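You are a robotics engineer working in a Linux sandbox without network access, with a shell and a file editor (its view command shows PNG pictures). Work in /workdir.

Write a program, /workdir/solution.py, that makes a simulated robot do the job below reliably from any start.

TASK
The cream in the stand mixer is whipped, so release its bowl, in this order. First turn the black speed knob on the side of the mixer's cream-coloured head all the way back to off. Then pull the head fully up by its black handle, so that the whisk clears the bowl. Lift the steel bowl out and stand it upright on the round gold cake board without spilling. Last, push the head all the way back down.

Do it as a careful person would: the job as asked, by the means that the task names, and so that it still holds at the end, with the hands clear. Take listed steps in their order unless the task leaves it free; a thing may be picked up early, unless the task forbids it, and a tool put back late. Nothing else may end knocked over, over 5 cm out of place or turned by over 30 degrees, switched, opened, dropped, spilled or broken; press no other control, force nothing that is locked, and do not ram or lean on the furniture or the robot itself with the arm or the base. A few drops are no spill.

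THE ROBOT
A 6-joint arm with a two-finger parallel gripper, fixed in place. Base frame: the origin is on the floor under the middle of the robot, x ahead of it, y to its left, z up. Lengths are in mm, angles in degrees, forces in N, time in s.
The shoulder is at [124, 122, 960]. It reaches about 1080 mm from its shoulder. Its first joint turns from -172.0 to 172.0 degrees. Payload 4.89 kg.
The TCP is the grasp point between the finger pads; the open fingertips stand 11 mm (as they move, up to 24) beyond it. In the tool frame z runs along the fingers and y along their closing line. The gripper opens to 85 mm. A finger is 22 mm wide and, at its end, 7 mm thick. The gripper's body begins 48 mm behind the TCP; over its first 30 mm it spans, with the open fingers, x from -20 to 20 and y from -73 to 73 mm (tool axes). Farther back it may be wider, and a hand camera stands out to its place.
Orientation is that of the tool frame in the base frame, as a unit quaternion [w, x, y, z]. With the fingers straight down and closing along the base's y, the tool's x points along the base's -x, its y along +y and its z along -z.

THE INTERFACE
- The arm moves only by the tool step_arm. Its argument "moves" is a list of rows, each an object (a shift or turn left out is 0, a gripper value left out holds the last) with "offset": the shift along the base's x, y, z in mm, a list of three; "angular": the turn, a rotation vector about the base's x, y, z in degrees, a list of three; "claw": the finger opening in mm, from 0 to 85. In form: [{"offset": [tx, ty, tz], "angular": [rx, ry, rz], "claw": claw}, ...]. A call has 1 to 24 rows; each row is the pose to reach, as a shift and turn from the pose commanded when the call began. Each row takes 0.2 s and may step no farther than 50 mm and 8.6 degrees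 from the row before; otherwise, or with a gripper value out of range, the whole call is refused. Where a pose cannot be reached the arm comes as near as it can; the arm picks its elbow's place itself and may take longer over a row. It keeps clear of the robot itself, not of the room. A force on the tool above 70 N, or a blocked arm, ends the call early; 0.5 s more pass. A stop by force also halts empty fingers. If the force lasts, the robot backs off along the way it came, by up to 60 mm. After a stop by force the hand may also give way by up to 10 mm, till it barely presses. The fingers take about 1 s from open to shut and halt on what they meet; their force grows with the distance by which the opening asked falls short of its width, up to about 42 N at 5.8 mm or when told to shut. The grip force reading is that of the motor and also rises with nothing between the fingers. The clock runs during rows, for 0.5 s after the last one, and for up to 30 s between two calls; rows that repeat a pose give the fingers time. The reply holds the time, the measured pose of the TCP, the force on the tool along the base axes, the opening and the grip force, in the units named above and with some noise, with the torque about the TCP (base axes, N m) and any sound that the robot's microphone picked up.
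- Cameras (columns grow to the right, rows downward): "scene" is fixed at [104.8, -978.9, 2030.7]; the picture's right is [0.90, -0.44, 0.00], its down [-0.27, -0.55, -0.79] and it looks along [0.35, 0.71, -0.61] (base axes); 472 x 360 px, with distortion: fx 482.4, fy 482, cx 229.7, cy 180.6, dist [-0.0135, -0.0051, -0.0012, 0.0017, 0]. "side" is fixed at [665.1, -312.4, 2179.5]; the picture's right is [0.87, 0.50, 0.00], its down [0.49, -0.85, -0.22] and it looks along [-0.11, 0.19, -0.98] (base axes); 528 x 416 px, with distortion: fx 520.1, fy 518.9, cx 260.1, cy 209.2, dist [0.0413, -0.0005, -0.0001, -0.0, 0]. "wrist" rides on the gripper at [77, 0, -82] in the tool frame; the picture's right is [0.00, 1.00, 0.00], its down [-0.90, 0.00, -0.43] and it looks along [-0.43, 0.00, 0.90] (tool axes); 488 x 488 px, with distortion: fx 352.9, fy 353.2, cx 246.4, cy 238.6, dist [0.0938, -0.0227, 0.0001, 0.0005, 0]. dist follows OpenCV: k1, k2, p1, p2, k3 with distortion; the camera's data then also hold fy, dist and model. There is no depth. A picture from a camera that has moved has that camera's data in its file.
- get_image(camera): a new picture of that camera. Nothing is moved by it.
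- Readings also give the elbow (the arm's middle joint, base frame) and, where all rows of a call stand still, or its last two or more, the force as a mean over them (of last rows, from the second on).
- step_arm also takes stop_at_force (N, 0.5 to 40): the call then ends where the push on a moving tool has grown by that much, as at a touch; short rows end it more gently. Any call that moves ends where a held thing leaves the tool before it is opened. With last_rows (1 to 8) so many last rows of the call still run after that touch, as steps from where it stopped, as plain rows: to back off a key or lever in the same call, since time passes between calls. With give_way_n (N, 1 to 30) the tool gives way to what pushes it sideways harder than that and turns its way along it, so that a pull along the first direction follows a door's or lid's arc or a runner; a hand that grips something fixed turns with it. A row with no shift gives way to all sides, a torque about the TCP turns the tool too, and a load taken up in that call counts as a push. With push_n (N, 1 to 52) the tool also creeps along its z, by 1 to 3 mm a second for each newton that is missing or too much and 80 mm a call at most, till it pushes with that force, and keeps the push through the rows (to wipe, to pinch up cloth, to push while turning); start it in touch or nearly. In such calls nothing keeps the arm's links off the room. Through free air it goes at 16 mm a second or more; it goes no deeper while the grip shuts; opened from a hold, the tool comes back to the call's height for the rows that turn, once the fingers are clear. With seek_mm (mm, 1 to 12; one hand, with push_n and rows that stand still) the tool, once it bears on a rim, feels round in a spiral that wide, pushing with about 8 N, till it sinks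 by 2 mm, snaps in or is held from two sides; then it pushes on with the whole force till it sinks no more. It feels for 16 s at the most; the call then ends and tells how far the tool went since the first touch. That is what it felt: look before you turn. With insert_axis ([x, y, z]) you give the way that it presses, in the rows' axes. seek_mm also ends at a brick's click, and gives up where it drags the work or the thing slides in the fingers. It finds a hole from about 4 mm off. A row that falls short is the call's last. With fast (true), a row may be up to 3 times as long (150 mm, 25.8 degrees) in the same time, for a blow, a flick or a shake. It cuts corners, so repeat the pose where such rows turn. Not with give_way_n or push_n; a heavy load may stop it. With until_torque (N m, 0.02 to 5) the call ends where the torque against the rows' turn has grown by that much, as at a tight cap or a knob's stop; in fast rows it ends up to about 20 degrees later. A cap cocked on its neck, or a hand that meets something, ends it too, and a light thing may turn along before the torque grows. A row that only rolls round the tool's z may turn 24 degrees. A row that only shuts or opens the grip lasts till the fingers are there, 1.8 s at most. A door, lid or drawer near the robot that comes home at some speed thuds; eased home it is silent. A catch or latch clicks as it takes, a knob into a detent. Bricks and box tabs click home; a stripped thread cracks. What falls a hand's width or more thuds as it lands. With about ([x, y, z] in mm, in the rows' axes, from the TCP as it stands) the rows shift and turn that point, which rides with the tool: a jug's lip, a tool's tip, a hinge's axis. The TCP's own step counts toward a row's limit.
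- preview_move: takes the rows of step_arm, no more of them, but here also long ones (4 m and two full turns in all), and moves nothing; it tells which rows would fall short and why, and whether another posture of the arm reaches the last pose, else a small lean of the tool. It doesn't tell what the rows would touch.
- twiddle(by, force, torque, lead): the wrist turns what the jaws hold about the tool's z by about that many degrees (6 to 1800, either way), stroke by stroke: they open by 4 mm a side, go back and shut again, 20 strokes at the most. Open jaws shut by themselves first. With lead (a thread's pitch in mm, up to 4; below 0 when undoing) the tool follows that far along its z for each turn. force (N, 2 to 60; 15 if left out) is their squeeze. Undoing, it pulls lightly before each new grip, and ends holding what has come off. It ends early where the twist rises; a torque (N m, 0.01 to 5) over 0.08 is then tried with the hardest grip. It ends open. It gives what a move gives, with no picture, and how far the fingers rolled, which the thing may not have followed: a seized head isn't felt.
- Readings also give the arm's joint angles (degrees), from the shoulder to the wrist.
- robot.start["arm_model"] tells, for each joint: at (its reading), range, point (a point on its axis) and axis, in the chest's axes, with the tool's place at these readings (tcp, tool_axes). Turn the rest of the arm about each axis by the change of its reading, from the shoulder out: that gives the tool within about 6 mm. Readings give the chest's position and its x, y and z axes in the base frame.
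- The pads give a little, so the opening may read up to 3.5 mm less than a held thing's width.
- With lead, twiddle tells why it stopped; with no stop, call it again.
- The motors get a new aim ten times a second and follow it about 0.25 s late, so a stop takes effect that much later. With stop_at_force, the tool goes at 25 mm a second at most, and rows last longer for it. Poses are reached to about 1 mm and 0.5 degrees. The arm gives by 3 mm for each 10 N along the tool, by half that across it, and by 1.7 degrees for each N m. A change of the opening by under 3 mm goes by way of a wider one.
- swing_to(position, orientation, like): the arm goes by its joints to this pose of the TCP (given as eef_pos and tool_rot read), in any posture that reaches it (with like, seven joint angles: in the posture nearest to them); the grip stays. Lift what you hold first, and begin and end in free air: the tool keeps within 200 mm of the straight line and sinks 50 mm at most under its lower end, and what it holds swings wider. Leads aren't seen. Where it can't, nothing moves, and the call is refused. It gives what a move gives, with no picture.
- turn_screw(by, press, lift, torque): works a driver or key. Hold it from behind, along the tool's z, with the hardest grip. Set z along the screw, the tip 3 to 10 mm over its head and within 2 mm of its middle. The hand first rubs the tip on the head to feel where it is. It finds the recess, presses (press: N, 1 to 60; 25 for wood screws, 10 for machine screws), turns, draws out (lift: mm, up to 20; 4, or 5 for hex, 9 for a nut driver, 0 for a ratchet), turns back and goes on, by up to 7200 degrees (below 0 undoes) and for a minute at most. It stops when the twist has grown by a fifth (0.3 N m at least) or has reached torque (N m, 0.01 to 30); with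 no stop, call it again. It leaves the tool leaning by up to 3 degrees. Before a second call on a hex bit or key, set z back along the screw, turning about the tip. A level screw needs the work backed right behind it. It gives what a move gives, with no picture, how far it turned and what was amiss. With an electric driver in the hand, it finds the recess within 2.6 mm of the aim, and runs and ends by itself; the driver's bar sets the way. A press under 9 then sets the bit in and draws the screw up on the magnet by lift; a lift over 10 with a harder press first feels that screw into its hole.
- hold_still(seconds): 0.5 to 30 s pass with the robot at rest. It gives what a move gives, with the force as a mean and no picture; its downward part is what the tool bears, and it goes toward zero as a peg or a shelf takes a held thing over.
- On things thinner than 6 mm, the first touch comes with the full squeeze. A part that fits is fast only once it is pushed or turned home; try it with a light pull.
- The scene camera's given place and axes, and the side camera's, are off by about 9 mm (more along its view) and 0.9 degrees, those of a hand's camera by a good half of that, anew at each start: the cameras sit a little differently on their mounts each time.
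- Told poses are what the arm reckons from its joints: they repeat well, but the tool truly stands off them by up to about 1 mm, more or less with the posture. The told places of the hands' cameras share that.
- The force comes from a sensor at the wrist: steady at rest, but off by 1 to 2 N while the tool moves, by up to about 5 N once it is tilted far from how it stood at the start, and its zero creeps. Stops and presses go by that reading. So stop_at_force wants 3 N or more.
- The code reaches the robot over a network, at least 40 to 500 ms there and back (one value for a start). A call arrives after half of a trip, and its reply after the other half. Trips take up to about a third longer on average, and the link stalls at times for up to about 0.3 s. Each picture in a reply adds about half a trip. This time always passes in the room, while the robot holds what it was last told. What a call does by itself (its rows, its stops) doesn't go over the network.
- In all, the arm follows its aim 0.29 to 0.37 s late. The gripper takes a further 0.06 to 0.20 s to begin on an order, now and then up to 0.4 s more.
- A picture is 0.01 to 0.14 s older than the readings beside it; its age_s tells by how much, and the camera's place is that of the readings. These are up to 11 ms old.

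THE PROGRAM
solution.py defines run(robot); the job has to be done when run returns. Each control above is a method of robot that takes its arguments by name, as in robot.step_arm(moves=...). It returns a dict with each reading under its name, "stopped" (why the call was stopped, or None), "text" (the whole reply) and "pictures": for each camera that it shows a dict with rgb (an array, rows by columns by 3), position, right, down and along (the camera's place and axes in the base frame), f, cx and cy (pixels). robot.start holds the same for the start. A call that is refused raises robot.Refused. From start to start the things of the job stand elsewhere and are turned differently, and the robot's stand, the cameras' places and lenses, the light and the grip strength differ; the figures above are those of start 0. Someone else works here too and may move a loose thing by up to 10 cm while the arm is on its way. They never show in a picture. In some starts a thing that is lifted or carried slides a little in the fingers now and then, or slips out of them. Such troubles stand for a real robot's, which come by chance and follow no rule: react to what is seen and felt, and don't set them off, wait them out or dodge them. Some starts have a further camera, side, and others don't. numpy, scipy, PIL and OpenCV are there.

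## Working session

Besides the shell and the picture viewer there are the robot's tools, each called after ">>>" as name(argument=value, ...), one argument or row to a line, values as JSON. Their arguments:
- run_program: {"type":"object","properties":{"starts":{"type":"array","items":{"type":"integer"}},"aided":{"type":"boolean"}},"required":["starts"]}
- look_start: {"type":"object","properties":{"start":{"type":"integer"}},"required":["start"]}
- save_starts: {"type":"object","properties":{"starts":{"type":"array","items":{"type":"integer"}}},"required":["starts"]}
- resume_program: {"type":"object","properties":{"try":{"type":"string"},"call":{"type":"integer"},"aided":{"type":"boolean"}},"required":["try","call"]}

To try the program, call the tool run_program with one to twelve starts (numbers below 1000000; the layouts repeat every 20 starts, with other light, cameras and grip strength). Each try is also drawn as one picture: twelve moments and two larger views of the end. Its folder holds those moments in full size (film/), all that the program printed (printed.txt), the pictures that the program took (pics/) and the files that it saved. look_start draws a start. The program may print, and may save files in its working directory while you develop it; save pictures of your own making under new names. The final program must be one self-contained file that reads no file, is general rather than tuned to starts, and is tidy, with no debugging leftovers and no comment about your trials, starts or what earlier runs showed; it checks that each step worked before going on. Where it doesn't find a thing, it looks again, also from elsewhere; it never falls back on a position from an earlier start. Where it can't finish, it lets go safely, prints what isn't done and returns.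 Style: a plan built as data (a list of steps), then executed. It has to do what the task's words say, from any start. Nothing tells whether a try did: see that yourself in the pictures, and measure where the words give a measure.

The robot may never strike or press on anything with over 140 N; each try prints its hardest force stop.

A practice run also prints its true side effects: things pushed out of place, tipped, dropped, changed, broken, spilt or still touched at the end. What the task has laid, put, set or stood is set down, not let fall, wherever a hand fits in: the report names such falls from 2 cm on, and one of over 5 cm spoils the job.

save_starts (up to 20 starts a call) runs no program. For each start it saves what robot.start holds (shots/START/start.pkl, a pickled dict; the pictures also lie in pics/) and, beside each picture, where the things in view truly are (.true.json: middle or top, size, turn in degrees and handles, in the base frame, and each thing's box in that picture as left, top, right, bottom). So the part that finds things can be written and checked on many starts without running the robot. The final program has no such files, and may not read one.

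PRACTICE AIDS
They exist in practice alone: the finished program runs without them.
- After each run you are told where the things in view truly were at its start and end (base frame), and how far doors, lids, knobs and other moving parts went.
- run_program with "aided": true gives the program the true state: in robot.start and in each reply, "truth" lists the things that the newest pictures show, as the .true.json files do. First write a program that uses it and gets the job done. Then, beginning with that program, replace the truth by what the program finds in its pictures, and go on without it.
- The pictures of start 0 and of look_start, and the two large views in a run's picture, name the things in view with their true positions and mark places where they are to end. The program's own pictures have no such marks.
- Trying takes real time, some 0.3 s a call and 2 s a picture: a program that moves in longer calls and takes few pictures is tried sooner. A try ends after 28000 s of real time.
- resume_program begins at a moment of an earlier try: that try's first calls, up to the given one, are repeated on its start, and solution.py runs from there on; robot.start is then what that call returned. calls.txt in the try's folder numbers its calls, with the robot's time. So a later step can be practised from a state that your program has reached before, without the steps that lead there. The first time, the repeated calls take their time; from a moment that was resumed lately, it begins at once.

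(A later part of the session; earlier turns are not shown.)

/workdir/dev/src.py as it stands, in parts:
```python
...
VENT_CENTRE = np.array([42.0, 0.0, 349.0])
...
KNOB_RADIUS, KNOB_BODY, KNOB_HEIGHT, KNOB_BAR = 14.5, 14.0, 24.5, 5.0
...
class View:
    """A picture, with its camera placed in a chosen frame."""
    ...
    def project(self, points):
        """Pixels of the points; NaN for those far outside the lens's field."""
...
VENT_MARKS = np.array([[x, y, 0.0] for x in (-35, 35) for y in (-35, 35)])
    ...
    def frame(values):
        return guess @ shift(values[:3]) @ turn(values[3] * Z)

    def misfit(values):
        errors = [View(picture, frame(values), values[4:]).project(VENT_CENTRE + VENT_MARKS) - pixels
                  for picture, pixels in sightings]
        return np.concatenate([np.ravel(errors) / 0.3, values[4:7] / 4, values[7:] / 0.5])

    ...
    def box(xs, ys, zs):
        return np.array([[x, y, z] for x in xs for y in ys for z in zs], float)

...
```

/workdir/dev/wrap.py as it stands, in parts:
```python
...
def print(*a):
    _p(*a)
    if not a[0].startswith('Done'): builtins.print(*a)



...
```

```bash
cd /workdir && wc dev/src.py && cat dev/src.py
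```

```text
  828  3890 33783 dev/src.py
"""Release the bowl of a stand mixer: knob off, head up, bowl onto the cake board, head down.

Poses are 4 x 4 matrices; lengths are in mm and angles in degrees. The mixer frame has its
origin on the worktop under the head's hinge, x toward the nose, y toward the knob, z up.
"""
from collections import namedtuple

import cv2
import numpy as np
from scipy.optimize import least_squares
from scipy.spatial.transform import Rotation

X, Y, Z = np.eye(3)

# The things, in the mixer frame.
WORKTOP_HEIGHT = 910.0  # a kitchen's usual height; the true one is measured with the mixer
VENT_CENTRE = np.array([42.0, 0.0, 349.0])
VENT_SLOTS, SLOT_PITCH, SLOT_WIDTH, SLOT_LENGTH = 6, 14.0, 7.0, 79.0
KNOB_ROOT = np.array([50.0, 62.0, 288.0])
KNOB_RADIUS, KNOB_BODY, KNOB_HEIGHT, KNOB_BAR = 14.5, 14.0, 24.5, 5.0
HINGE = np.array([0.0, 0.0, 232.0])
HANDLE_FROM_HINGE = np.array([300.0, 0.0, 56.0])
HEAD_DOWN, HEAD_UP = 0.0, 50.0
SEAT = np.array([205.0, 0.0, 40.0])
PLINTH_FRONT, PLINTH_SIDE = 310.0, 127.0
CLEAR_OF_WHISK = 450.0  # from this x on, the hand camera may pass the raised head
BOWL_HEIGHT, RIM_RADIUS, WALL_RADIUS = 150.0, 98.0, 96.0
BOWL_WEIGHT = 8.0  # N, with the cream
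BOARD_RADIUS, BOARD_TOP = 85.0, 3.0

# The hand.
FINGERTIP_CORNER = np.array([11.0, 0.0, 23.5])
HAND_CAMERA, HAND_CAMERA_PITCH = np.array([77.0, 0.0, -82.0]), 25.5
WRIST_BEHIND_TCP, EASY_REACH = 242.0, 850.0
SHUT_OPENING = 1.5  # the fingers with nothing between them
FLUSH_OPENING, ASTRIDE_OPENING = 4.7, 30.0  # flat on the bowl's wall; free of it on both sides
MAX_ROWS = 24

CARRY_HIGH, CARRY_LOW = 65.0, 40.0  # the bowl's foot over the worktop: at the plinth, elsewhere
ON_BOARD = 20.0  # how far the bowl may stand from the board's middle


class Trouble(Exception):
    """A step did not go as meant."""


# ---------------------------------------------------------------- geometry

def shift(offset):
    pose = np.eye(4)
    pose[:3, 3] = offset
    return pose


def turn(rotation_vector):
    pose = np.eye(4)
    pose[:3, :3] = Rotation.from_rotvec(rotation_vector, degrees=True).as_matrix()
    return pose


def facing(z_axis, x_hint):
    """The orientation with this z axis whose x axis is nearest to the hint."""
    z = np.asarray(z_axis, float) / np.linalg.norm(z_axis)
    y = np.cross(z, x_hint)
    y /= np.linalg.norm(y)
    pose = np.eye(4)
    pose[:3, :3] = np.column_stack([np.cross(y, z), y, z])
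    return pose


def place(pose, points):
    return np.asarray(points, float) @ pose[:3, :3].T + pose[:3, 3]


def difference(start, goal):
    """The shift and the rotation vector that lead from one pose to another."""
    rotation = Rotation.from_matrix(goal[:3, :3] @ start[:3, :3].T)
    return goal[:3, 3] - start[:3, 3], rotation.as_rotvec(degrees=True)


def line(start, goal, step, step_angle):
    """Evenly spaced poses from after the start up to the goal."""
    offset, rotation = difference(start, goal)
    count = int(max(np.linalg.norm(offset) / step, np.linalg.norm(rotation) / step_angle)) + 1
    origin = start[:3, 3]
    return [shift(origin + offset * part) @ turn(rotation * part) @ shift(-origin) @ start
            for part in np.linspace(0, 1, count + 1)[1:]]


def sweep(start, goal, step):
    """Evenly spaced values from after the start up to the goal."""
    return np.linspace(start, goal, int(abs(goal - start) / step) + 2)[1:]


def heading(angle):
    return np.array([np.cos(np.radians(angle)), np.sin(np.radians(angle)), 0.0])


def bearing_of(direction):
    return np.degrees(np.arctan2(direction[1], direction[0]))


def at_height(point, height):
    return np.array([point[0], point[1], height])


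def apart(a, b):
    return np.hypot(a[0] - b[0], a[1] - b[1])


# ---------------------------------------------------------------- places and tool poses, in the mixer frame

def over_plinth(point, margin=0.0):
    return point[0] < PLINTH_FRONT + margin and abs(point[1]) < PLINTH_SIDE + margin


def carry_height(point):
    return CARRY_HIGH if over_plinth(point) else CARRY_LOW


def viewpoint(eye, target, camera_side=X):
    """The pose that puts the hand camera at the eye, looking at the target."""
    camera = shift(eye) @ facing(np.subtract(target, eye), camera_side)
    return camera @ turn(HAND_CAMERA_PITCH * Y) @ shift(-HAND_CAMERA)


def knob_pose(twist, clear=0.0):
    """Fingers slanting down onto the knob, turned about its axis toward off by the twist."""
    slant = turn(42 * X) @ facing(-Y, Z)
    return (shift(KNOB_ROOT + (3.5 + clear) * Y) @ turn(twist * Y) @ slant
            @ shift(-FINGERTIP_CORNER))


def head_frame(angle):
    """The frame at the middle of the head's handle, with the head raised by the angle."""
    return shift(HINGE) @ turn(-angle * Y) @ shift(HANDLE_FROM_HINGE)


def handle_pose(angle, clear=0.0):
    """Fingers above and below the handle's bar, which may roll a little between them."""
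    return (head_frame(angle) @ turn((angle / 2 - 20) * Y) @ facing(-X, -Y)
            @ shift(-(9 + clear) * Z))


def rim_pose(foot, bearing):
    """Fingers astride the rim at this bearing from the bowl's axis.

    The hand leans along the rim, out from under the whisk, and a little outward against the sag.
    """
    return (shift(foot) @ turn((bearing + 90) * Z) @ shift([0, -WALL_RADIUS, BOWL_HEIGHT - 15])
            @ turn(3 * X) @ turn(32 * Y) @ facing(-Z, X))


def way_out(pose):
    """The poses that lead from the rim into free air; on the mixer they go on past the whisk."""
    clears = (65, 190) if over_plinth(pose[:3, 3], margin=RIM_RADIUS) else (65,)
    return [pose @ turn(-10 * Y) @ shift(-clear * Z) for clear in clears]


HOME = shift([400, -20, 480]) @ facing([-0.45, 0, -1], X)
VENT_VIEWS = [viewpoint([200, 100, 520], VENT_CENTRE, [0.3, 1, 0]),
              viewpoint([290, 0, 525], VENT_CENTRE + 60 * X),
              viewpoint([175, -40, 535], VENT_CENTRE, -Y)]
ABOVE_KNOB = shift([130, 140, 420]) @ facing([-0.35, -0.45, -0.8], -Y)
BEFORE_NOSE = shift([380, 30, 420]) @ facing([-1, 0, -0.9], -Y)


# ---------------------------------------------------------------- seeing

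class View:
    """A picture, with its camera placed in a chosen frame."""

    def __init__(self, picture, frame=np.eye(4), mount_error=np.zeros(6)):
        camera = shift(picture["position"])
        camera[:3, :3] = Rotation.from_matrix(
            np.column_stack([picture["right"], picture["down"], picture["along"]])).as_matrix()
        camera = camera @ shift(mount_error[:3]) @ turn(mount_error[3:])
        self.picture = picture
        self.to_camera = np.linalg.inv(camera) @ frame
        self.eye = np.linalg.inv(self.to_camera)[:3, 3]

    def project(self, points):
        """Pixels of the points; NaN for those far outside the lens's field."""
        lens = self.picture
        k1, k2, p1, p2, k3 = lens.get("dist", np.zeros(5))
        local = place(self.to_camera, points)
        depth = np.where(local[..., 2] > 1, local[..., 2], np.nan)
        u, v = local[..., 0] / depth, local[..., 1] / depth
        r2 = u * u + v * v
        gain = np.where(r2 < 1.5, 1 + r2 * (k1 + r2 * (k2 + r2 * k3)), np.nan)
        u, v = (u * gain + 2 * p1 * u * v + p2 * (r2 + 2 * u * u),
                v * gain + 2 * p2 * u * v + p1 * (r2 + 2 * v * v))
        return np.stack([lens["cx"] + lens["f"] * u,
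                         lens["cy"] + lens.get("fy", lens["f"]) * v], axis=-1)

    def sample(self, points):
        """Colours at a grid of points; NaN where the picture doesn't show them."""
        pixels = np.nan_to_num(self.project(points), nan=-10).astype(np.float32)
        return cv2.remap(np.float32(self.picture["rgb"]), pixels, None, cv2.INTER_LINEAR,
                         borderValue=(np.nan,) * 3)


def plane_grid(pose, half_size, spacing):
    """A square grid of points in the pose's xy plane; columns run along its x."""
    ticks = spacing * np.arange(-round(half_size / spacing), round(half_size / spacing) + 1)
    columns, rows = np.meshgrid(ticks, ticks)
    return place(pose, np.stack([columns, rows, np.zeros_like(rows)], axis=-1))


def blur(image, sigma):
    return cv2.GaussianBlur(np.float32(image), (0, 0), sigma)


def brightness(colours):
    return np.log(colours.mean(axis=-1) + 10)


def yellowness(colours):
    red, green, blue = np.moveaxis(colours, -1, 0)
    return (np.minimum(red, green) - blue) / (np.maximum(red, green) + 20)


def local_contrast(grey, sigma):
    """The picture's detail, freed of slow changes in light and of glare."""
    seen = np.isfinite(grey)
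    filled = np.where(seen, grey, 0)
    detail = np.where(seen, filled - blur(filled, sigma) / (blur(seen, sigma) + 1e-3), 0)
    return np.float32(detail / np.sqrt(blur(detail ** 2, sigma) + 6.0 ** 2))


def peak(scores):
    """The highest score, and how far (px) it lies from the middle."""
    _, score, _, where = cv2.minMaxLoc(scores)
    return score, np.array(where) - (np.array(scores.shape[::-1]) - 1) / 2


def best_match(image, pattern):
    """The peak of the pattern's correlation with an image of about unit contrast."""
    image, pattern = np.float32(image), np.float32(pattern - pattern.mean())
    window = np.full(pattern.shape, 1 / pattern.size, np.float32)
    mean, square, product = (cv2.matchTemplate(a, b, cv2.TM_CCORR) for a, b in (
        (image, window), (image ** 2, window), (image, window * pattern / pattern.std())))
    return peak(product / np.sqrt(np.maximum(square - mean ** 2, 0.05)))


def vent_pattern(spacing):
    """The vent slots on the head's top, as local_contrast shows them."""
    x, y, _ = np.moveaxis(plane_grid(np.eye(4), 80, spacing), -1, 0)
    centres = SLOT_PITCH * (np.arange(VENT_SLOTS) - (VENT_SLOTS - 1) / 2)
    across = SLOT_WIDTH / 2 - np.abs(x[..., None] - centres).min(axis=-1)
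    inside = np.minimum(across, SLOT_LENGTH / 2 - np.abs(y))
    grey = 200 - 150 * np.clip(inside / spacing + 0.5, 0, 1)
    margin = round(33 / spacing)
    return local_contrast(blur(grey, 1), 8 / spacing)[margin:-margin, margin:-margin]


def spot_vents(view, guess, half_size, turns, spacing):
    """Search a level plane round the guessed pose of the vents; gives a score and their pose."""
    pattern, found = vent_pattern(spacing), []
    for angle in turns:
        plane = guess @ turn(angle * Z)
        grey = view.sample(plane_grid(plane, half_size, spacing)).mean(axis=-1)
        score, offset = best_match(local_contrast(grey, 8 / spacing), pattern)
        found.append((score, plane @ shift([*(offset * spacing), 0])))
    return max(found, key=lambda entry: entry[0])


VENT_MARKS = np.array([[x, y, 0.0] for x in (-35, 35) for y in (-35, 35)])


def vent_pixels(view, vents, spacing=0.5):
    """Where VENT_MARKS lie in the picture, to a fraction of a pixel; None if not seen well."""
    pattern = vent_pattern(spacing)
    image = local_contrast(view.sample(plane_grid(vents, 70, spacing)).mean(axis=-1), 8 / spacing)
    pattern_middle, image_middle = (len(pattern) - 1) / 2, (len(image) - 1) / 2
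    warp = np.eye(3, dtype=np.float32)
    warp[:2, 2] = image_middle - pattern_middle
    try:
        score, warp = cv2.findTransformECC(
            pattern, image, warp, cv2.MOTION_HOMOGRAPHY,
            (cv2.TERM_CRITERIA_COUNT | cv2.TERM_CRITERIA_EPS, 60, 1e-5), None, 5)
    except cv2.error:
        return None
    if score < 0.85:
        return None
    marks = cv2.perspectiveTransform(VENT_MARKS[None, :, :2] / spacing + pattern_middle, warp)[0]
    marks = np.column_stack([(marks - image_middle) * spacing, np.zeros(len(marks))])
    return view.project(place(vents, marks))


def fit_mixer(sightings, guess):
    """The mixer frame and the hand camera's mount error that best explain the vent sightings."""
    def frame(values):
        return guess @ shift(values[:3]) @ turn(values[3] * Z)

    def misfit(values):
        errors = [View(picture, frame(values), values[4:]).project(VENT_CENTRE + VENT_MARKS) - pixels
                  for picture, pixels in sightings]
        return np.concatenate([np.ravel(errors) / 0.3, values[4:7] / 4, values[7:] / 0.5])

    fit = least_squares(misfit, np.zeros(10))
    return frame(fit.x), fit.x[4:], 0.3 * np.sqrt(np.mean(fit.fun ** 2))


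def knob_angle(view, spacing=0.5):
    """How far the knob is turned from off, by the outline of its bar; None if not seen."""
    face = shift(KNOB_ROOT + KNOB_HEIGHT * Y) @ facing(Y, X)
    grey = view.sample(plane_grid(face, 23, spacing)).mean(axis=-1)
    if np.isfinite(grey).mean() < 0.9:
        return None
    dark, light = np.nanpercentile(grey, [15, 70])
    image = np.clip((blur(np.nan_to_num(grey, nan=dark), 1) - dark) / (light - dark + 1), 0, 1)
    eye, half = place(np.linalg.inv(face), view.eye), round(19 / spacing)

    def paint(canvas, points, shade):
        flat = eye[:2] + (points[:, :2] - eye[:2]) * eye[2] / (eye[2] - points[:, 2:])
        hull = cv2.convexHull(np.int32(np.round((flat / spacing + half) * 16)))
        cv2.fillConvexPoly(canvas, hull, shade, cv2.LINE_AA, 4)

    def box(xs, ys, zs):
        return np.array([[x, y, z] for x in xs for y in ys for z in zs], float)

    body = np.array([at_height(KNOB_RADIUS * heading(angle), z) for angle in range(0, 360, 10)
                     for z in (-KNOB_HEIGHT, KNOB_BODY - KNOB_HEIGHT)])
    bar = box([-KNOB_BAR / 2, KNOB_BAR / 2], [-KNOB_RADIUS, KNOB_RADIUS], [KNOB_BODY - KNOB_HEIGHT, 0])
    pointer = box([-1, 1], [-14, -6], [0.5])
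    scores = {}
    for angle in range(-15, 136):
        canvas = np.full((2 * half + 1,) * 2, 255, np.uint8)
        paint(canvas, body, 0)
        paint(canvas, place(turn(-angle * Z), bar), 0)
        paint(canvas, place(turn(-angle * Z), pointer), 255)
        scores[angle] = best_match(image, blur(canvas, 1))[0]
    angle = max(scores, key=scores.get)
    return angle if scores[angle] > 0.8 else None


def head_angle(view, near):
    """How far the head is raised, by its black handle against the nose; None if not seen."""
    angles = near + np.arange(-7, 7, 0.1)
    stripes = np.array([[0, y, z] for z in (-9, -3.5, 0, 3.5, 9) for y in range(-24, 25, 4)])
    shades = brightness(view.sample(np.array([place(head_frame(a), stripes) for a in angles])))
    shades = shades.reshape(len(angles), 5, -1)
    contrast = np.minimum(shades[:, 0], shades[:, 4]) - shades[:, 1:4].mean(axis=1)
    contrast = np.nan_to_num(contrast).mean(axis=1)
    best = contrast.argmax()
    if contrast[best] < 0.4:
        return None
    crest = (contrast > 0.7 * contrast[best]) & (np.abs(angles - angles[best]) < 2)
    return angles[crest].mean()


Circle = namedtuple("Circle", "score centre")


def find_circle(views, guess, half_size, radius, edges, spacing=1.5):
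    """The best level circle near the guess; its score is the share of it that shows an edge.

    edges gives, for a picture's colours and a ring's inward directions, pairs to correlate.
    """
    x, y, _ = np.moveaxis(plane_grid(np.eye(4), radius + 6, spacing), -1, 0)
< truncated lines 364-453 >
..."]:
                reason = "a pose is out of reach"
            self.aim = self.pose if reason else batch[-1]
            if reason:
                return reason
        return None

    def move(self, *goals, step=35.0, step_angle=7.0, **options):
        """Go straight from goal to goal; any stop on the way is trouble."""
        poses = [self.aim]
        for goal in goals:
            poses += line(poses[-1], goal, step, step_angle)
        reason = self.follow(poses[1:], **options)
        if reason:
            raise Trouble(f"the arm stopped on its way ({reason})")

    def approach(self, goal):
        """Bring the open fingers up to a thing, slowly and stopping at any touch."""
        self.aim = self.pose
        self.move(goal, step=5.0, stop_at_force=8)

    def grip(self, opening):
        self.follow([self.aim], claw=opening)

    def back_off(self, distance):
        self.move(self.aim @ shift(-distance * Z), step=15.0)

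    def bears(self):
        """The downward force on the resting tool."""
        self.reading = self.robot.hold_still(seconds=0.6)
        return -self.force[2]

    def picture(self, camera="wrist"):
        return self.robot.get_image(camera=camera)["pictures"][camera]

    def look(self):
        return View(self.picture(), self.frame, self.mount_error)


# ---------------------------------------------------------------- the job

class Job:
    """The actions and checks of the plan, and what has been seen so far."""

    def __init__(self, robot):
        self.robot = robot
        self.arm = Arm(robot)
        self.mixer_found = False
        self.knob = None
        self.head = HEAD_DOWN
        self.bowl = SEAT
        self.board = None
        self.at_rim = False
        self.unladen = 0.0  # what the hand bore just before it took the bowl

    # Finding the mixer

    def lookout(self, target):
        """A pose high over the robot's own place from which the hand camera sees the target."""
        shoulder = self.arm.shoulder
        toward = heading(bearing_of(target - shoulder))
        eye = shoulder + np.clip(apart(target, shoulder) - 430, 230, 400) * toward + 580 * Z
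        return viewpoint(eye, target - 100 * toward, -toward)

    def mixer_candidates(self):
        """Likely poses of the vents: from the fixed cameras first, then from looks around."""
        level = WORKTOP_HEIGHT + VENT_CENTRE[2]

        def spot(pictures):
            found = [spot_vents(View(picture), shift([650, 0, level]), 750, range(0, 180, 9), 2.5)
                     for picture in pictures]
            return [vents for score, vents in sorted(found, key=lambda entry: -entry[0])
                    if score > 0.5]

        fixed = [camera for camera in self.robot.start["pictures"] if camera != "wrist"]
        yield from spot([self.robot.start["pictures"][camera] for camera in fixed])
        for bearing in (-25, 10, 45):
            self.arm.move(self.lookout(at_height(800 * heading(bearing), level)), claw=85)
            yield from spot([self.arm.picture(camera) for camera in ["wrist"] + fixed])

    def sight_vents(self, guess, half_size, turns):
        """The vents' pose, and a sighting of them, from where the hand is; None if not seen."""
        view = self.arm.look()
        _, vents = spot_vents(view, guess, half_size, turns, 1.5)
        pixels = vent_pixels(view, vents)
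        return None if pixels is None else (vents, (view.picture, pixels))

    def locate_mixer(self):
        arm = self.arm
        arm.work_in(np.eye(4))
        for vents in self.mixer_candidates():
            if vents[:3, 0] @ (arm.shoulder - vents[:3, 3]) < 0:
                vents = vents @ turn(180 * Z)
            arm.move(self.lookout(vents[:3, 3]), claw=85)
            seen = self.sight_vents(vents, 120, range(-10, 11, 2))
            if seen:
                break
        else:
            raise Trouble("the mixer is not to be seen")
        arm.work_in(seen[0] @ shift(-VENT_CENTRE))
        sightings = [seen[1]]
        for pose in VENT_VIEWS:
            arm.move(pose)
            seen = self.sight_vents(shift(VENT_CENTRE), 90, range(-4, 5, 2))
            if seen:
                sightings.append(seen[1])
        frame, mount_error, misfit = fit_mixer(sightings, arm.frame)
        self.mixer_found = len(sightings) >= 3 and misfit < 0.7
        if self.mixer_found:
            arm.work_in(frame)
            arm.mount_error = mount_error

    def mixer_is_known(self):
        return self.mixer_found

    # The speed knob

    def read_knob(self):
        for twist, clear in ((15, 100), (8, 90), (22, 110)):
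            self.arm.move(knob_pose(twist, clear), claw=55)
            self.knob = knob_angle(self.arm.look())
            if self.knob is not None:
                return
        raise Trouble("the knob's setting is not to be seen")

    def switch_off(self):
        """Turn in short strokes, with a grip so light that it slips at the knob's stop."""
        arm = self.arm
        arm.move(ABOVE_KNOB, claw=55)
        self.read_knob()
        due = max(self.knob, 0) + 8
        strokes = int(np.ceil(due / 28))
        for _ in range(strokes):
            arm.move(knob_pose(0, 35))
            arm.approach(knob_pose(0))
            arm.grip(27)
            if not 27.5 < arm.opening < 36:
                raise Trouble("the fingers missed the knob")
            arm.follow([knob_pose(twist) for twist in sweep(0, due / strokes, 2)], until_torque=0.6)
            arm.grip(55)
            arm.move(shift(35 * Y) @ arm.aim, step=15.0)

    def knob_is_off(self):
        self.read_knob()
        self.arm.move(ABOVE_KNOB)
        return abs(self.knob) <= 5

    # The head

    def read_head(self):
        """Measure the head's angle, looking along its arc from where it was last."""
        others = sorted(np.linspace(HEAD_DOWN, HEAD_UP, 6), key=lambda a: abs(a - self.head))
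        for near in [self.head] + others:
            self.arm.move(handle_pose(near, 55), claw=45)
            angle = head_angle(self.arm.look(), near)
            if angle is not None:
                self.head = angle
                return
        raise Trouble("the head's handle is not to be seen")

    def swing_head(self, goal):
        """Lead the head by its handle along its arc, and ease it against the stop."""
        arm = self.arm
        way = 1 if goal == HEAD_UP else -1
        self.read_head()
        arm.approach(handle_pose(self.head))
        arm.grip(0)
        if not 6 < arm.opening < 16:
            raise Trouble("the fingers missed the head's handle")
        nearly = goal - way * min(2.5, way * (goal - self.head))
        if not arm.follow([handle_pose(angle) for angle in sweep(self.head, nearly, 2.2)]):
            arm.follow([handle_pose(angle) for angle in sweep(nearly, goal + 2 * way, 0.2)],
                       stop_at_force=8)
        x, _, z = place(arm.pose, 9 * Z) - HINGE
        self.head = np.degrees(np.arctan2(z, x) - np.arctan2(*HANDLE_FROM_HINGE[::-2]))
        arm.grip(45)
        arm.back_off(30)

    def raise_head(self):
        self.arm.move(BEFORE_NOSE)
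        self.swing_head(HEAD_UP)

    def lower_head(self):
        self.arm.move(HOME, handle_pose(self.head, 100))
        self.swing_head(HEAD_DOWN)

    def head_is_up(self):
        self.read_head()
        return abs(self.head - HEAD_UP) < 1

    def head_is_down(self):
        self.read_head()
        return abs(self.head - HEAD_DOWN) < 1

    # The bowl and the cake board

    def survey_bowl(self):
        """Find the bowl, looking round where it was last; gives the views that show it."""
        for guess in (self.bowl, self.bowl - 120 * Y, self.bowl + 120 * X):
            views, toward = [], min(bearing_of(self.arm.shoulder - guess), 35)
            for bearing in (toward + 12, toward - 12):
                eye = at_height(guess + 290 * heading(bearing), 370)
                eye[0] = max(eye[0], CLEAR_OF_WHISK)
                self.arm.move(viewpoint(eye, at_height(guess, 90), heading(bearing)), claw=85)
                views.append(self.arm.look())
            bowl = find_bowl(views, guess, 170)
            if bowl is not None:
                self.bowl = bowl
                return views
        raise Trouble("the bowl is not to be seen standing upright")

    def survey_board(self):
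        """Find the board on the free worktop beside the mixer."""
        for eye_side, side in ((-260, -330), (-130, -200), (-270, -520)):
            spot = np.array([280.0, side, 0])
            self.arm.move(viewpoint([470, eye_side, 430], spot), claw=85)
            self.board = find_board([self.arm.look()], spot, 280, share=0.5)
            if self.board is not None:
                return
        raise Trouble("the cake board is not to be seen")

    def grip_bearing(self, foot):
        """Where to hold the rim: away from the whisk, and turned toward the robot if far off."""
        for bearing in range(-78, 1, 6):
            wrist = place(rim_pose(foot, bearing), -WRIST_BEHIND_TCP * Z)
            if np.linalg.norm(wrist - self.arm.shoulder) < EASY_REACH:
                break
        return bearing

    def pinch_rim(self, bearing):
        """Shut the fingers on the rim; gives how far apart they stay."""
        arm = self.arm
        arm.approach(rim_pose(self.bowl, bearing))
        self.unladen = arm.bears()
        arm.grip(0)
        return arm.opening

    def load(self):
        """How much of the bowl's weight hangs in the fingers."""
        pinched = SHUT_OPENING < self.arm.opening < ASTRIDE_OPENING - 3
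        return self.arm.bears() - self.unladen if pinched else 0.0

    def take_bowl(self):
        """Feel along the rim for a spot where the pads lie flush, and lift the bowl by it."""
        arm = self.arm
        first, openings = self.grip_bearing(self.bowl), {}
        arm.move(*reversed(way_out(rim_pose(self.bowl, first))), claw=ASTRIDE_OPENING)
        self.at_rim = True
        for bearing in (first, first - 8, first + 8):
            openings[bearing] = self.pinch_rim(bearing)
            if openings[bearing] < FLUSH_OPENING:
                break
            arm.grip(ASTRIDE_OPENING)
        else:
            self.pinch_rim(min(openings, key=openings.get))
        if not SHUT_OPENING < arm.opening < 12:
            raise Trouble("the fingers missed the bowl's rim")
        self.carry(shift((carry_height(self.bowl) - self.bowl[2]) * Z) @ arm.aim, step=3.0)

    def carry(self, *goals, step=12.0, **stops):
        """Move gently with the bowl, and make sure that the hand still bears it."""
        arm = self.arm
        try:
            arm.move(*goals, step=step, step_angle=3.0, **stops)
        finally:
            self.bowl = place(arm.pose @ np.linalg.inv(rim_pose(np.zeros(3), 0)), np.zeros(3))
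        if self.load() < 0.7 * BOWL_WEIGHT:
            raise Trouble("the hand no longer bears the bowl")

    def carry_to(self, goal):
        """Carry the bowl low: over the plinth's edge in one go, else stopping at any touch."""
        def over(spot, height):
            foot = at_height(spot, height)
            return rim_pose(foot, self.grip_bearing(foot))

        if over_plinth(self.bowl) or over_plinth(goal):
            near = [spot for spot in np.linspace(self.bowl, goal, 50)
                    if over_plinth(spot, margin=RIM_RADIUS)]
            self.carry(over(near[0], CARRY_HIGH), over(near[-1], CARRY_HIGH),
                       over(near[-1], carry_height(near[-1])))
        self.carry(over(goal, carry_height(goal)), stop_at_force=6)

    def set_down(self):
        """Lower the bowl until what is under it takes its weight, then open and draw back."""
        arm = self.arm
        if self.load() > 2:
            lowest = shift(-(self.bowl[2] + 12) * Z) @ arm.aim
            arm.follow(line(arm.aim, lowest, 1.5, 1.0), stop_at_force=5)
            for _ in range(8):
                if self.load() < 2:
                    break
                arm.follow(line(arm.aim, shift(-3 * Z) @ arm.aim, 1.5, 1.0))
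        arm.grip(ASTRIDE_OPENING)
        self.at_rim = False
        arm.move(*way_out(arm.aim), step=15.0, step_angle=3.0)

    def uncover_board(self):
        """Stand the bowl back on the mixer, since it may be hiding the board."""
        self.survey_bowl()
        self.take_bowl()
        self.carry_to(SEAT)
        self.set_down()
        self.arm.move(HOME, claw=85)

    def move_bowl(self):
        self.arm.move(HOME, claw=85)
        if self.board is None:
            if not over_plinth(self.bowl):
                self.uncover_board()
            self.survey_board()
        self.survey_bowl()
        self.take_bowl()
        self.carry_to(self.board)
        board = find_board([self.arm.look()], self.board, 130, share=0.2)
        if board is not None and apart(board, self.board) > ON_BOARD:
            self.board = board
            self.carry_to(self.board)
        self.set_down()

    def bowl_is_on_board(self):
        views = self.survey_bowl()
        self.board = find_board(views, self.bowl, 130, share=0.2)
        return self.board is not None and apart(self.bowl, self.board) < ON_BOARD

    # Leaving

    def withdraw(self):
        self.arm.move(BEFORE_NOSE, HOME, claw=85)

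    def hand_is_clear(self):
        return np.linalg.norm(difference(self.arm.pose, HOME)[0]) < 20

    def let_go(self):
        """After trouble: set down what is held, open the fingers and draw back."""
        arm = self.arm
        if self.at_rim:
            self.set_down()
        else:
            arm.grip(min(85, arm.opening + 30))
            arm.back_off(60)


Step = namedtuple("Step", "name action check tries")

PLAN = [
    Step("find the mixer", Job.locate_mixer, Job.mixer_is_known, 3),
    Step("turn the speed knob to off", Job.switch_off, Job.knob_is_off, 4),
    Step("pull the head fully up", Job.raise_head, Job.head_is_up, 3),
    Step("stand the bowl on the cake board", Job.move_bowl, Job.bowl_is_on_board, 8),
    Step("push the head all the way down", Job.lower_head, Job.head_is_down, 3),
    Step("take the hand clear", Job.withdraw, Job.hand_is_clear, 2),
]


def carry_out(step, job):
    """Try the step until its check holds; tells whether it did."""
    for _ in range(step.tries):
        try:
            step.action(job)
            if step.check(job):
                return True
            print(f"{step.name}: the check does not hold yet")
        except (Trouble, job.robot.Refused) as trouble:
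            print(f"{step.name}: {trouble}")
            try:
                job.let_go()
            except (Trouble, job.robot.Refused) as further:
                print(f"letting go: {further}")
    return False


def run(robot):
    job = Job(robot)
    for index, step in enumerate(PLAN):
        if not carry_out(step, job):
            print("Not done:", "; ".join(later.name for later in PLAN[index:]))
            return
        print("Done:", step.name)
```

```bash
cd /workdir && sed -n 358,458p dev/src.py; awk 'length>100{print FILENAME": "FNR": "length}' dev/src.py
```

```text
    edges gives, for a picture's colours and a ring's inward directions, pairs to correlate.
    """
    x, y, _ = np.moveaxis(plane_grid(np.eye(4), radius + 6, spacing), -1, 0)
    ring = np.exp(-0.5 * (np.hypot(x, y) - radius) ** 2)
    ring /= ring.sum() * len(views)
    grid = plane_grid(shift(guess), half_size + radius + 6, spacing)
    score, offset = peak(sum(
        cv2.matchTemplate(np.float32(seen), np.float32(ring * wanted), cv2.TM_CCORR)
        for view in views for seen, wanted in edges(view.sample(grid), np.arctan2(-y, -x))))
    return Circle(score, guess + np.append(offset * spacing, 0))


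def gold_edges(colours, inward):
    """Edges that get yellower toward the inside."""
    down, right = np.nan_to_num(np.gradient(blur(yellowness(colours), 1.2)))
    size = np.sqrt(right ** 2 + down ** 2 + 0.025 ** 2)
    return (right / size, np.cos(inward)), (down / size, np.sin(inward))


def steel_edges(colours, inward):
    """Steps and thin lines in brightness, of either sign."""
    down, right = np.nan_to_num(np.gradient(blur(brightness(colours), 0.6)))
    size = blur(right ** 2 + down ** 2, 0.9) + 0.02 ** 2
    return ((blur(right ** 2 - down ** 2, 0.9) / size, np.cos(2 * inward)),
            (blur(2 * right * down, 0.9) / size, np.sin(2 * inward)))


def find_board(views, guess, half_size, share):
    """The middle of the cake board's top; None unless this share of its gold edge is seen."""
    edge = find_circle(views, at_height(guess, BOARD_TOP), half_size, BOARD_RADIUS, gold_edges)
    return edge.centre if edge.score > share else None


def find_bowl(views, guess, half_size):
    """The middle of the upright bowl's foot, on the mixer or the worktop; None if not seen."""
    best = Circle(0.6, None)
    for floor, on_mixer in ((SEAT[2], True), (BOARD_TOP, False)):
        rim = find_circle(views, at_height(guess, floor + BOWL_HEIGHT), half_size, RIM_RADIUS,
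                          steel_edges)
        if over_plinth(rim.centre) == on_mixer and rim.score > best.score:
            best = Circle(rim.score, at_height(rim.centre, floor))
    return best.centre


# ---------------------------------------------------------------- moving

class Arm:
    """The robot, with poses and forces given in a frame of choice."""

    def __init__(self, robot):
        self.robot = robot
        self.reading = robot.start
        self.frame = np.eye(4)
        self.mount_error = np.zeros(6)
        self.aim = self.pose

    def work_in(self, frame):
        self.aim = np.linalg.inv(frame) @ self.frame @ self.aim
        self.frame = frame

    @property
    def pose(self):
        w, x, y, z = self.reading["tool_rot"]
        rotation = Rotation.from_quat([x, y, z, w]).as_rotvec(degrees=True)
        return np.linalg.inv(self.frame) @ shift(self.reading["eef_pos"]) @ turn(rotation)

    @property
    def force(self):
        return self.frame[:3, :3].T @ self.reading["wrist_force"]

    @property
    def opening(self):
        return self.reading["gripper_width"]

    @property
    def shoulder(self):
        """Where the first joint's axis meets the shoulder's height."""
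        start = self.robot.start
        point = np.add(start["chest position"], start["arm_model"]["point"][0])
        return place(np.linalg.inv(self.frame), point)

    def follow(self, poses, claw=None, **stops):
        """Pass through the poses; gives the reason if the arm stopped before the last."""
        for first in range(0, len(poses), MAX_ROWS):
            batch, rows = poses[first:first + MAX_ROWS], []
            for pose in batch:
                offset, rotation = difference(self.frame @ self.aim, self.frame @ pose)
                rows.append({"offset": offset.tolist(), "angular": rotation.tolist()})
                if claw is not None:
                    rows[-1]["claw"] = claw
            self.reading = self.robot.step_arm(moves=rows, **stops)
            reason = self.reading["stopped"]
            if not reason and "out of reach" in self.reading["text"]:
                reason = "a pose is out of reach"
            self.aim = self.pose if reason else batch[-1]
            if reason:
                return reason
        return None

    def move(self, *goals, step=35.0, step_angle=7.0, **options):
dev/src.py: 111: 108
dev/src.py: 297: 101
dev/src.py: 325: 103
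```

```bash
cd /workdir && python3 - <<'E'
import ast,collections
src=open('dev/src.py').read()
t=ast.parse(src)
defs=set()
for n in ast.walk(t):
    if isinstance(n,(ast.FunctionDef,ast.ClassDef)): defs.add(n.name)
    if isinstance(n,ast.Name) and isinstance(n.ctx,ast.Store): defs.add(n.id)
    if isinstance(n,ast.Attribute) and isinstance(n.ctx,ast.Store): defs.add(n.attr)
    if isinstance(n,ast.arg): defs.add(n.arg)
    if isinstance(n,ast.alias): defs.add(n.asname or n.name)
uses=set()
for n in ast.walk(t):
    if isinstance(n,ast.Name) and isinstance(n.ctx,ast.Load): uses.add(n.id)
    if isinstance(n,ast.Attribute) and isinstance(n.ctx,ast.Load): uses.add(n.attr)
print(sorted(defs-uses))
E
```

```text
['_', '__init__', 'run']
```

```bash
cd /workdir && python3 - <<'E'
p='dev/src.py'
s=open(p).read()
s=s.replace("# ---------------------------------------------------------------- places and tool poses, in the mixer frame","# ---------------------------------------------------------------- poses in the mixer frame")
s=s.replace("""    def misfit(values):
        errors = [View(picture, frame(values), values[4:]).project(VENT_CENTRE + VENT_MARKS) - pixels
                  for picture, pixels in sightings]
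""","""    def misfit(values):
        marks = VENT_CENTRE + VENT_MARKS
        errors = [View(picture, frame(values), values[4:]).project(marks) - pixels
                  for picture, pixels in sightings]
""")
s=s.replace("""    bar = box([-KNOB_BAR / 2, KNOB_BAR / 2], [-KNOB_RADIUS, KNOB_RADIUS], [KNOB_BODY - KNOB_HEIGHT, 0])
""","""    bar = box([-KNOB_BAR / 2, KNOB_BAR / 2], [-KNOB_RADIUS, KNOB_RADIUS],
              [KNOB_BODY - KNOB_HEIGHT, 0])
""")
open(p,'w').write(s)
E
awk 'length>100{print FILENAME": "FNR": "length}' dev/src.py; cp dev/src.py solution.py; python3 -c "import ast;ast.parse(open('solution.py').read());print('ok')"; tail -12 solution.py; md5sum solution.py; grep -n "open(\|imwrite\|pickle\|truth" solution.py
```

```text
ok
            except (Trouble, job.robot.Refused) as further:
                print(f"letting go: {further}")
    return False


def run(robot):
    job = Job(robot)
    for index, step in enumerate(PLAN):
        if not carry_out(step, job):
            print("Not done:", "; ".join(later.name for later in PLAN[index:]))
            return
        print("Done:", step.name)
f39f5d34de9ac51e3b6267e136683bc9  solution.py
```

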